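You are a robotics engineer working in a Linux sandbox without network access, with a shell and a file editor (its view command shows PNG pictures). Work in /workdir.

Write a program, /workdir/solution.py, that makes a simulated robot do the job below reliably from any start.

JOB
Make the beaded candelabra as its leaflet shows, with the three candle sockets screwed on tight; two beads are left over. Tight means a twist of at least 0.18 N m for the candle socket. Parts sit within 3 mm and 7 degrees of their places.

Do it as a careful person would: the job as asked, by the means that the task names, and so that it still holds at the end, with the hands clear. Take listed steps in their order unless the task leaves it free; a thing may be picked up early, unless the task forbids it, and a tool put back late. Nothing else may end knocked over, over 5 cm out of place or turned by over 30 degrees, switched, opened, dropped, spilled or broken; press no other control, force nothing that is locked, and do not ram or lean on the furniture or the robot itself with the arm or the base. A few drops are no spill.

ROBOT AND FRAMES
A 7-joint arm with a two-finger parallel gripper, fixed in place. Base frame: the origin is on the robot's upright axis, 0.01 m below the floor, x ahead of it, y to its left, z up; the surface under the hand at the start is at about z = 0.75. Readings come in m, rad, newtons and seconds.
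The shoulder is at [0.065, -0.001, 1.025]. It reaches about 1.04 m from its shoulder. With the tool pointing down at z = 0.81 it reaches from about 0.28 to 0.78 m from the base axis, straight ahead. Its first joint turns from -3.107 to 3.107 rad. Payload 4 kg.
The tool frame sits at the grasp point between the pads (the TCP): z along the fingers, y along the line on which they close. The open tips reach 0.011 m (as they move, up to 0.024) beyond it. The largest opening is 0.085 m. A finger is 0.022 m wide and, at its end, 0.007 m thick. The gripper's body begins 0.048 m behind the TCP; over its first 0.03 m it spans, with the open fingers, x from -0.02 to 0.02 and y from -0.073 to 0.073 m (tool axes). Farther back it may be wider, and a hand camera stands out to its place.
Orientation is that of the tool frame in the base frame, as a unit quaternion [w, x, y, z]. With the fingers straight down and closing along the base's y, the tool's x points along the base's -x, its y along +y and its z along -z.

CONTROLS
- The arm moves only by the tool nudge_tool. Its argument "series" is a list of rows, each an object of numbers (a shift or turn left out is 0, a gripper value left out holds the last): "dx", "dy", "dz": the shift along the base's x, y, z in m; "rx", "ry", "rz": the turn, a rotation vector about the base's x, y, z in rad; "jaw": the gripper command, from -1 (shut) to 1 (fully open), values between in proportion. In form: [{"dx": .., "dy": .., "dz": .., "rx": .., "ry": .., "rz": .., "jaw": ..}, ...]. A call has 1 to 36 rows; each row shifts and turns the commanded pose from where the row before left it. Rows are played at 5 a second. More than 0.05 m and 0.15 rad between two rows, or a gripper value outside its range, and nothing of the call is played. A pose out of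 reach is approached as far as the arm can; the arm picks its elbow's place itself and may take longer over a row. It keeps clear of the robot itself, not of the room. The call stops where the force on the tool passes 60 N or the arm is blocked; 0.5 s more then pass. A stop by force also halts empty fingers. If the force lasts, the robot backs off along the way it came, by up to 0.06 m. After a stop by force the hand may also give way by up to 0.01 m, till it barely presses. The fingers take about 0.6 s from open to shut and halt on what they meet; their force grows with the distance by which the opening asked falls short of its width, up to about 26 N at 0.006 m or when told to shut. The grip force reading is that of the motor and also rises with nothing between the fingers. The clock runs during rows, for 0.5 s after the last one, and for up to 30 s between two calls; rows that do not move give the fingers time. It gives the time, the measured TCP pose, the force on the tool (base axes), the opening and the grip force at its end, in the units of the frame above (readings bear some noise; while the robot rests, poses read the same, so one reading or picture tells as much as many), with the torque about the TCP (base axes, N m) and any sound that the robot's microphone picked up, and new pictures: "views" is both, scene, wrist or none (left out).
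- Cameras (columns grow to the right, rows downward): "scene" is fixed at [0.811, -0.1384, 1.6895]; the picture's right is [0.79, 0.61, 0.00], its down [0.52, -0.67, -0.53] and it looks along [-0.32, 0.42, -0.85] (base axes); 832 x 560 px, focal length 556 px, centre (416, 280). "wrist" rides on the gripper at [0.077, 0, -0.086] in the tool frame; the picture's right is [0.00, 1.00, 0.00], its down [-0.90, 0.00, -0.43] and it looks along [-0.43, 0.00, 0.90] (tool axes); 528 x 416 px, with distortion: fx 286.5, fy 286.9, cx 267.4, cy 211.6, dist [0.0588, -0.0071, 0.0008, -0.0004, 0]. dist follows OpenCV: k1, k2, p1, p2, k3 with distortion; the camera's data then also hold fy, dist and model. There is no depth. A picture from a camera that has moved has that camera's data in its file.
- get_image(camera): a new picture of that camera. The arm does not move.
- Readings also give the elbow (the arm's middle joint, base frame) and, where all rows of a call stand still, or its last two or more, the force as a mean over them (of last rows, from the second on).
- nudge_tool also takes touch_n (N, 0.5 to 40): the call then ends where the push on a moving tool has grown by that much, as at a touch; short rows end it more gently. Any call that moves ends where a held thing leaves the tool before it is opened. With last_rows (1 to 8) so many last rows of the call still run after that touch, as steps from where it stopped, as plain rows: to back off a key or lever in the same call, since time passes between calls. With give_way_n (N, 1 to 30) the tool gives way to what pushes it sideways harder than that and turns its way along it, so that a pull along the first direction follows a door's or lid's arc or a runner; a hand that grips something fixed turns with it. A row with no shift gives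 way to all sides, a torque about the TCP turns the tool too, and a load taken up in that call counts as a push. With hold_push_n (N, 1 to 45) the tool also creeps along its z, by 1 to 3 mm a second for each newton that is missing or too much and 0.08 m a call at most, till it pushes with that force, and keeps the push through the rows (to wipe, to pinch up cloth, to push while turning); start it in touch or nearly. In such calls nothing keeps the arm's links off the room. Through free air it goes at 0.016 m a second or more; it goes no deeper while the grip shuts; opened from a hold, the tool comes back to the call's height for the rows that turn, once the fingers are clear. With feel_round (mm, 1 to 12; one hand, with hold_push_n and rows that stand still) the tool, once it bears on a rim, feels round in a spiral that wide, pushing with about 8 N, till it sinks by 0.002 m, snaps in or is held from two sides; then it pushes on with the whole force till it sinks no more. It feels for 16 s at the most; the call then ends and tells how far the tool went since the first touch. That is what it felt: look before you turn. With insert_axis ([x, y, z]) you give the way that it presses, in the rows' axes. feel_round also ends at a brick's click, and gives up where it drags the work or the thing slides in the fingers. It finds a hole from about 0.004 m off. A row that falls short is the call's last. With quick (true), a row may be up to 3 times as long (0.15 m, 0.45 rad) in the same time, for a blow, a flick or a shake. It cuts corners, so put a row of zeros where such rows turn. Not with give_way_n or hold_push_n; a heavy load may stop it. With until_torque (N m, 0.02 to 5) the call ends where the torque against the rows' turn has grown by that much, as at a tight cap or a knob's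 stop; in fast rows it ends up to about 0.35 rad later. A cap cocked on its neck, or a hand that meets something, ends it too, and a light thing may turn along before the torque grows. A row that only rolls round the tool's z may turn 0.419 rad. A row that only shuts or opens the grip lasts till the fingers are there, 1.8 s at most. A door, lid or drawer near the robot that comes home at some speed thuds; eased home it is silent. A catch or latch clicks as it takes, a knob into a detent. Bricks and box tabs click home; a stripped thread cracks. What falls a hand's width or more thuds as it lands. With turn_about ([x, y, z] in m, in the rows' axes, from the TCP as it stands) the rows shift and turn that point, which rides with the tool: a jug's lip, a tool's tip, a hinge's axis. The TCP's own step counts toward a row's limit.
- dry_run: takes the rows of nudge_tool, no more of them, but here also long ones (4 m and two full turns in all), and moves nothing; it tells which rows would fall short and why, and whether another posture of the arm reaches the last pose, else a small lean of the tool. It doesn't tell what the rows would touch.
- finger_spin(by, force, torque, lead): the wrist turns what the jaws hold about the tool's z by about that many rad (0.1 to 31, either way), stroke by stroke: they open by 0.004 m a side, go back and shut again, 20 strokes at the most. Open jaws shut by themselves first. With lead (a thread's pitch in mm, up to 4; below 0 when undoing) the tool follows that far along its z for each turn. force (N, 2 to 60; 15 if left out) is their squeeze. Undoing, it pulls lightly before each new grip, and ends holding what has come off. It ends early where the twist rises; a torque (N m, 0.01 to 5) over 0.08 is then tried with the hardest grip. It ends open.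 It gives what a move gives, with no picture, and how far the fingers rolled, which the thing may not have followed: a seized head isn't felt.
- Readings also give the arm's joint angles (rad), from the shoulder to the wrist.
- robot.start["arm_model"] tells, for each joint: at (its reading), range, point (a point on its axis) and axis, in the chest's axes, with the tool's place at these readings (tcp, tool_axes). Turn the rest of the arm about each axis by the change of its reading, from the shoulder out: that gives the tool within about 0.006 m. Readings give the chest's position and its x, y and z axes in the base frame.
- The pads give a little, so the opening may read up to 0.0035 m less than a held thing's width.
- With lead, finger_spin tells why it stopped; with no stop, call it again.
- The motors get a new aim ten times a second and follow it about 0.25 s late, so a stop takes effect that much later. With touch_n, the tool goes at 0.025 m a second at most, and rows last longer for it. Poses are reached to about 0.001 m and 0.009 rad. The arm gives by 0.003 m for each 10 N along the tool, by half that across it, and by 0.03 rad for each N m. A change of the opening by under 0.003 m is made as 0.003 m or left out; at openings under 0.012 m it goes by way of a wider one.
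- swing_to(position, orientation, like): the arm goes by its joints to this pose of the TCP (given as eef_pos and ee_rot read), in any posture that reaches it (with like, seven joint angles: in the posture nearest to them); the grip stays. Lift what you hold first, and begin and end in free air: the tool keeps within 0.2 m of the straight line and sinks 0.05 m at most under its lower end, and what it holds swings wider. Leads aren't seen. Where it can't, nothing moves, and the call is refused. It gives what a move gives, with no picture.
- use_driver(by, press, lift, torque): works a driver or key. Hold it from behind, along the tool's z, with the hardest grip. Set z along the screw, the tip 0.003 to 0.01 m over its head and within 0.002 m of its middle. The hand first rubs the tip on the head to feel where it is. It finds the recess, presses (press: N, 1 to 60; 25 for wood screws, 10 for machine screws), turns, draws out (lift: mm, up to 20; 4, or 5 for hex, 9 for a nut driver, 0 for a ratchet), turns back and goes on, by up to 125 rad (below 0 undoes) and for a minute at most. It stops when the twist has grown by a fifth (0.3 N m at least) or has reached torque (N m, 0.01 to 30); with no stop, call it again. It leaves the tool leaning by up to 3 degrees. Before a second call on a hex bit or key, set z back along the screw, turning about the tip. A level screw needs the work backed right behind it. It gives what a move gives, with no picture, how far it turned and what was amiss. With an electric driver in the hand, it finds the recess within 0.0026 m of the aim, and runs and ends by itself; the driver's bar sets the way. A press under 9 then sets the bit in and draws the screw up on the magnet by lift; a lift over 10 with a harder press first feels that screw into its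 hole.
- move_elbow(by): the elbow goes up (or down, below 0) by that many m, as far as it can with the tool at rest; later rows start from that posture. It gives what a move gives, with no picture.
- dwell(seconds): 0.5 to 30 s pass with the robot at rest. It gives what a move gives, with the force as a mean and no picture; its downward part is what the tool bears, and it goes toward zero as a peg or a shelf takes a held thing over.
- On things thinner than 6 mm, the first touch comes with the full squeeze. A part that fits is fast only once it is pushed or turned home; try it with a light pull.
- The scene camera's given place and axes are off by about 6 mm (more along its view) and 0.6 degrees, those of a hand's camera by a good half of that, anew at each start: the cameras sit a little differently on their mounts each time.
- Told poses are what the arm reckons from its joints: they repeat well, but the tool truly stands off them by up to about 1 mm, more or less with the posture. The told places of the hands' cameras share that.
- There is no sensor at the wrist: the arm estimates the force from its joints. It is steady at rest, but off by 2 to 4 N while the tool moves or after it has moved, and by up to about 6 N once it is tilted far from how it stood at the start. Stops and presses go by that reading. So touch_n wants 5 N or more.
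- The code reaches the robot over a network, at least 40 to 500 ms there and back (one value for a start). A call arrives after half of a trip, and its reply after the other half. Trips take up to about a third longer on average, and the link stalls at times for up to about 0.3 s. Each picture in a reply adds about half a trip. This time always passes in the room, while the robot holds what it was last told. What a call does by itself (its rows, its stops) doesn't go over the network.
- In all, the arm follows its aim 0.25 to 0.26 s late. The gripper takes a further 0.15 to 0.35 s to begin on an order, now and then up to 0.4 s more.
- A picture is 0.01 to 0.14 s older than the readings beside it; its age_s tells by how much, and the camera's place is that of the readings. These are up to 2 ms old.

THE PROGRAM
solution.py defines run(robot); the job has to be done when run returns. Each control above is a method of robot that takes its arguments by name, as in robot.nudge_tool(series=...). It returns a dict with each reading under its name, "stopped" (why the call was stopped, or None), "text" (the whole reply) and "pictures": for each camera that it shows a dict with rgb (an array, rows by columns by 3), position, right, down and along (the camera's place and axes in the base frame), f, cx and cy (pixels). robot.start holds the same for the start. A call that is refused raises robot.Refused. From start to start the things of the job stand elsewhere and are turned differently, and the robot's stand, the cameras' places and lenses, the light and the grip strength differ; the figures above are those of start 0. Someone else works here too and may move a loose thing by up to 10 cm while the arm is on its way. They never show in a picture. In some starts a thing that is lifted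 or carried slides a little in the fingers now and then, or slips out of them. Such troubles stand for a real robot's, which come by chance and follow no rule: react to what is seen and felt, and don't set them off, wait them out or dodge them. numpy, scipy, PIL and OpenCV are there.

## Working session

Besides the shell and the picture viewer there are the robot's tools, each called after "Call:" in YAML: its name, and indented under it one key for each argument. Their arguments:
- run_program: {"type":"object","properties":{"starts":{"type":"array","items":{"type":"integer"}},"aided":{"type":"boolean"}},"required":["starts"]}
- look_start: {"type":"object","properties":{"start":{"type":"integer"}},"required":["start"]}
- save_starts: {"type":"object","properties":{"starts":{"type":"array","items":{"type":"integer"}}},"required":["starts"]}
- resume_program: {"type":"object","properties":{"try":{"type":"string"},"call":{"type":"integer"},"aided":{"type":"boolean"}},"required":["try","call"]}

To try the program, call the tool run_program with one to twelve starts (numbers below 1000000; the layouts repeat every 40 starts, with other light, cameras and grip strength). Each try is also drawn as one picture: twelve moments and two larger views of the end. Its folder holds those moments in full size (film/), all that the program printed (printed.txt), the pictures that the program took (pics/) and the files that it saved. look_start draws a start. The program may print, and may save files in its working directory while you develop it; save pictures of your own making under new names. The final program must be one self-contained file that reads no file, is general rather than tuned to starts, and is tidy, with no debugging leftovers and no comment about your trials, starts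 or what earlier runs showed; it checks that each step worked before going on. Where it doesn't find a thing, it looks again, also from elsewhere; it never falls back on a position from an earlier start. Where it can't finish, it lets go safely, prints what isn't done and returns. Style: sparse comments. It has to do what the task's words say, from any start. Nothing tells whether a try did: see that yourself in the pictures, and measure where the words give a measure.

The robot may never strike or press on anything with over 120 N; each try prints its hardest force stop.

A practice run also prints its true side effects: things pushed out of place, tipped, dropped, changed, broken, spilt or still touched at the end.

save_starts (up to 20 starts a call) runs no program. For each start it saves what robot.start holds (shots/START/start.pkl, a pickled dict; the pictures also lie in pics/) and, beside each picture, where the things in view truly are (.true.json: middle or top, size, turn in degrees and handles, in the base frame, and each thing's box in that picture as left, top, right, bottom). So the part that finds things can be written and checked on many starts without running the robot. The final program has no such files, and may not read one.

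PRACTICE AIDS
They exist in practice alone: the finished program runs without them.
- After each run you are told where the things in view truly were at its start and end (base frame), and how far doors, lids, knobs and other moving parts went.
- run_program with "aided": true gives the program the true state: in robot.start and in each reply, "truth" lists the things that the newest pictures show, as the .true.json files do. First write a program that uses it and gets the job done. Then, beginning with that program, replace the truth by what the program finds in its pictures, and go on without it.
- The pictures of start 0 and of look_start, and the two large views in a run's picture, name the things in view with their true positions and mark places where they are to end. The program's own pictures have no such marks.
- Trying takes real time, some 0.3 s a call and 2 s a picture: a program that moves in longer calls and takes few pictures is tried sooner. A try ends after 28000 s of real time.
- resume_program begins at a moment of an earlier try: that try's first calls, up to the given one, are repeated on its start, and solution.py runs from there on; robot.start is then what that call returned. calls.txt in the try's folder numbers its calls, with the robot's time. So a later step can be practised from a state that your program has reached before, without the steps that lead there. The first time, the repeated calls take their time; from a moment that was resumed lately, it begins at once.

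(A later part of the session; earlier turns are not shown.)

Call:
run_program:
  starts: [1]
  aided: true

```text
start 1: the program ran to its end; ended at 41 s after 16 calls; force stops 0; side effects: none; picture: runs/012_start1/film.png
truly, at the start (base frame, m): teal saucer bead middle [0.173, 0.601, 0.765], turned -43.0 degrees; pink ball bead middle [0.338, 0.554, 0.773], turned -43.0 degrees; cream barrel bead middle [0.067, 0.498, 0.776], turned -92.0 degrees; drip pan middle [0.564, 0.267, 0.763], turned 162.0 degrees; purple barrel bead middle [0.138, 0.517, 0.776], turned -95.0 degrees; cream saucer bead middle [0.122, 0.435, 0.765], turned -43.0 degrees; teal ball bead middle [0.282, 0.604, 0.773], turned -43.0 degrees; pink saucer bead middle [0.222, 0.533, 0.765], turned -159.0 degrees; cream ball bead middle [0.271, 0.487, 0.773], turned 157.0 degrees; drip pan middle [0.581, 0.06, 0.763], turned 89.0 degrees; teal saucer bead middle [0.186, 0.477, 0.765], turned 140.0 degrees; pink ball bead middle [0.226, 0.656, 0.773], turned -43.0 degrees; cream barrel bead middle [0.179, 0.386, 0.776], turned -43.0 degrees; drip pan middle [0.444, 0.147, 0.763], turned 59.0 degrees; candle socket middle [0.448, 0.243, 0.77], turned -59.0 degrees; candle socket middle [0.382, 0.235, 0.77], turned 85.0 degrees
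truly, at the end (base frame, m): teal saucer bead middle [0.173, 0.601, 0.765], turned -43.0 degrees; pink ball bead middle [0.338, 0.554, 0.773], turned -43.0 degrees; cream barrel bead middle [0.067, 0.498, 0.776], turned -92.0 degrees; drip pan middle [0.564, 0.267, 0.763], turned 162.0 degrees; purple barrel bead middle [0.138, 0.517, 0.776], turned -95.0 degrees; cream saucer bead middle [0.122, 0.435, 0.765], turned -43.0 degrees; teal ball bead middle [0.282, 0.604, 0.773], turned -43.0 degrees; pink saucer bead middle [0.222, 0.533, 0.765], turned -159.0 degrees; cream ball bead middle [0.271, 0.487, 0.773], turned 157.0 degrees; drip pan middle [0.581, 0.06, 0.763], turned 89.0 degrees; teal saucer bead middle [0.186, 0.477, 0.765], turned 140.0 degrees; pink ball bead middle [0.226, 0.656, 0.773], turned -43.0 degrees; cream barrel bead middle [0.179, 0.386, 0.776], turned -43.0 degrees; drip pan middle [0.444, 0.147, 0.763], turned 59.0 degrees; candle socket middle [0.448, 0.243, 0.77], turned -59.0 degrees; candle socket middle [0.382, 0.235, 0.77], turned 85.0 degrees
```

```bash
cd /workdir && grep -v "nudge" runs/012_start1/printed.txt | sed 's/  */ /g' | cut -c1-220
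```

```text
mat 0.571 [0.396 0.336 0.75 ]
True
before [ 1.103 0.412 0.565 1.541 -0.227 1.258 0.093] [ 0.723 0.387 0. 1.524 0. 1.235 -0.125] [0.143, 0.1512, 1.4089] [0. 0.2 0.2]
 #3 move_ 0 {'by': 0.2} t=7.3 p=[0.3996, 0.3003, 1.0005] F=[3.0, -0.5, 0.1] w=0.0851 {'out of reach, approached as far as the arm can': 'row 1'} real=0.9
after [ 0.906 0.386 0.267 1.534 -0.103 1.239 -0.023] [ 0.725 0.385 0. 1.526 0.001 1.233 -0.124] [0.1629, 0.122, 1.414] [-0.4 0.3 0.5]
['elbow: [0.1629, 0.122, 1.414]']
True
before [ 0.546 0.398 -0.248 1.522 0.098 1.232 2.194] [ 0.719 0.383 0. 1.53 -0.004 1.227 2.284] [0.2011, 0.0789, 1.413] [0.5 0.1 0.2]
 #5 move_ 0 {'by': 0.2} t=12.5 p=[0.4004, 0.3001, 1.0006] F=[0.9, -1.4, -1.1] w=0.0851 {'out of reach, approached as far as the arm can': 'row 1'} real=0.5
after [ 0.548 0.398 -0.246 1.522 0.098 1.232 2.19 ] [ 0.72 0.383 0. 1.529 -0.004 1.228 2.281] [0.2011, 0.0789, 1.413] [0.4 0.1 0.6]
['elbow: [0.2011, 0.0789, 1.413]']
True
before [ 1.244 0.449 0.791 1.55 -0.326 1.281 -2.21 ] [ 0.722 0.382 0. 1.53 -0. 1.229 -2.524] [0.1271, 0.1739, 1.402] [-0.2 -0.5 0.6]
 #7 move_ 0 {'by': 0.2} t=21.2 p=[0.4, 0.2999, 1.0005] F=[1.0, -1.6, -0.5] w=0.0851 {'out of reach, approached as far as the arm can': 'row 1'} real=0.7
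after [ 1.122 0.412 0.592 1.546 -0.237 1.255 -2.293] [ 0.721 0.381 0. 1.531 -0.002 1.227 -2.52 ] [0.1399, 0.1521, 1.4091] [ 0. -0.1 0.5]
['elbow: [0.1399, 0.1521, 1.4091]']
True
before [ 0.724 0.693 0.546 1.449 -0.155 1.122 -1.712] [ 0.413 0.654 0. 1.433 0.21 1.131 -2.012] [0.2669, 0.1751, 1.3469] [-0.4 0.7 0.6]
 #11 move_ 0 {'by': 0.2} t=26.6 p=[0.5498, 0.1499, 0.9008] F=[2.3, -1.5, -0.2] w=0.0851 {'out of reach, approached as far as the arm can': 'row 1'} real=0.7
after [ 0.665 0.675 0.44 1.445 -0.082 1.117 -1.772] [ 0.411 0.653 0. 1.433 0.21 1.131 -2.011] [0.2719, 0.159, 1.3521] [-0.2 -0.1 0.8]
['elbow: [0.2719, 0.159, 1.3521]']
True
before [-0.271 0.555 -0.559 1.81 -0.012 0.569 0.836] [ 0.114 0.483 0. 1.825 -0.53 0.644 1.289] [0.2689, -0.065, 1.3839] [-0.1 0.4 1.2]
 #13 move_ 0 {'by': 0.2} t=32.5 p=[0.55, 0.1503, 0.9] F=[-0.9, -1.0, -1.6] w=0.0851 {'out of reach, approached as far as the arm can': 'row 1'} real=0.7
after [-0.199 0.532 -0.447 1.813 -0.134 0.572 0.941] [ 0.114 0.485 0. 1.826 -0.532 0.64 1.287] [0.2659, -0.0479, 1.3889] [0. 0.3 0. ]
['elbow: [0.2659, -0.0479, 1.3889]']
True
before [-0.826 0.843 -1.016 2.136 -0.354 0.11 1.527] [-0.146 0.554 0. 2.159 -1.502 0.729 2.527] [0.2641, -0.2339, 1.3089] [0.4 0. 1. ]
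 #15 move_ 0 {'by': 0.2} t=37.4 p=[0.52, 0.14, 0.8805] F=[0.1, -0.6, -1.8] w=0.0851 {'out of reach, approached as far as the arm can': 'row 1'} real=1.5
after [-0.422 0.595 -0.368 2.152 -1.426 0.534 2.499] [-0.148 0.556 0. 2.159 -1.503 0.732 2.531] [0.2709, -0.1009, 1.3749] [0. 0. 0.5]
['elbow: [0.2709, -0.1009, 1.3749]']
False
Traceback (most recent call last):
 File "solution.py", line 1325, in run
 arm.move(*arm.sweep(arm.aim,t,.04)); show('before')
 ~~~~~~~~^^^^^^^^^^^^^^^^^^^^^^^^^^^
 File "solution.py", line 518, in move
 raise Trouble(stopped)
<run_path>.Trouble: fell short

real time 20
 
```

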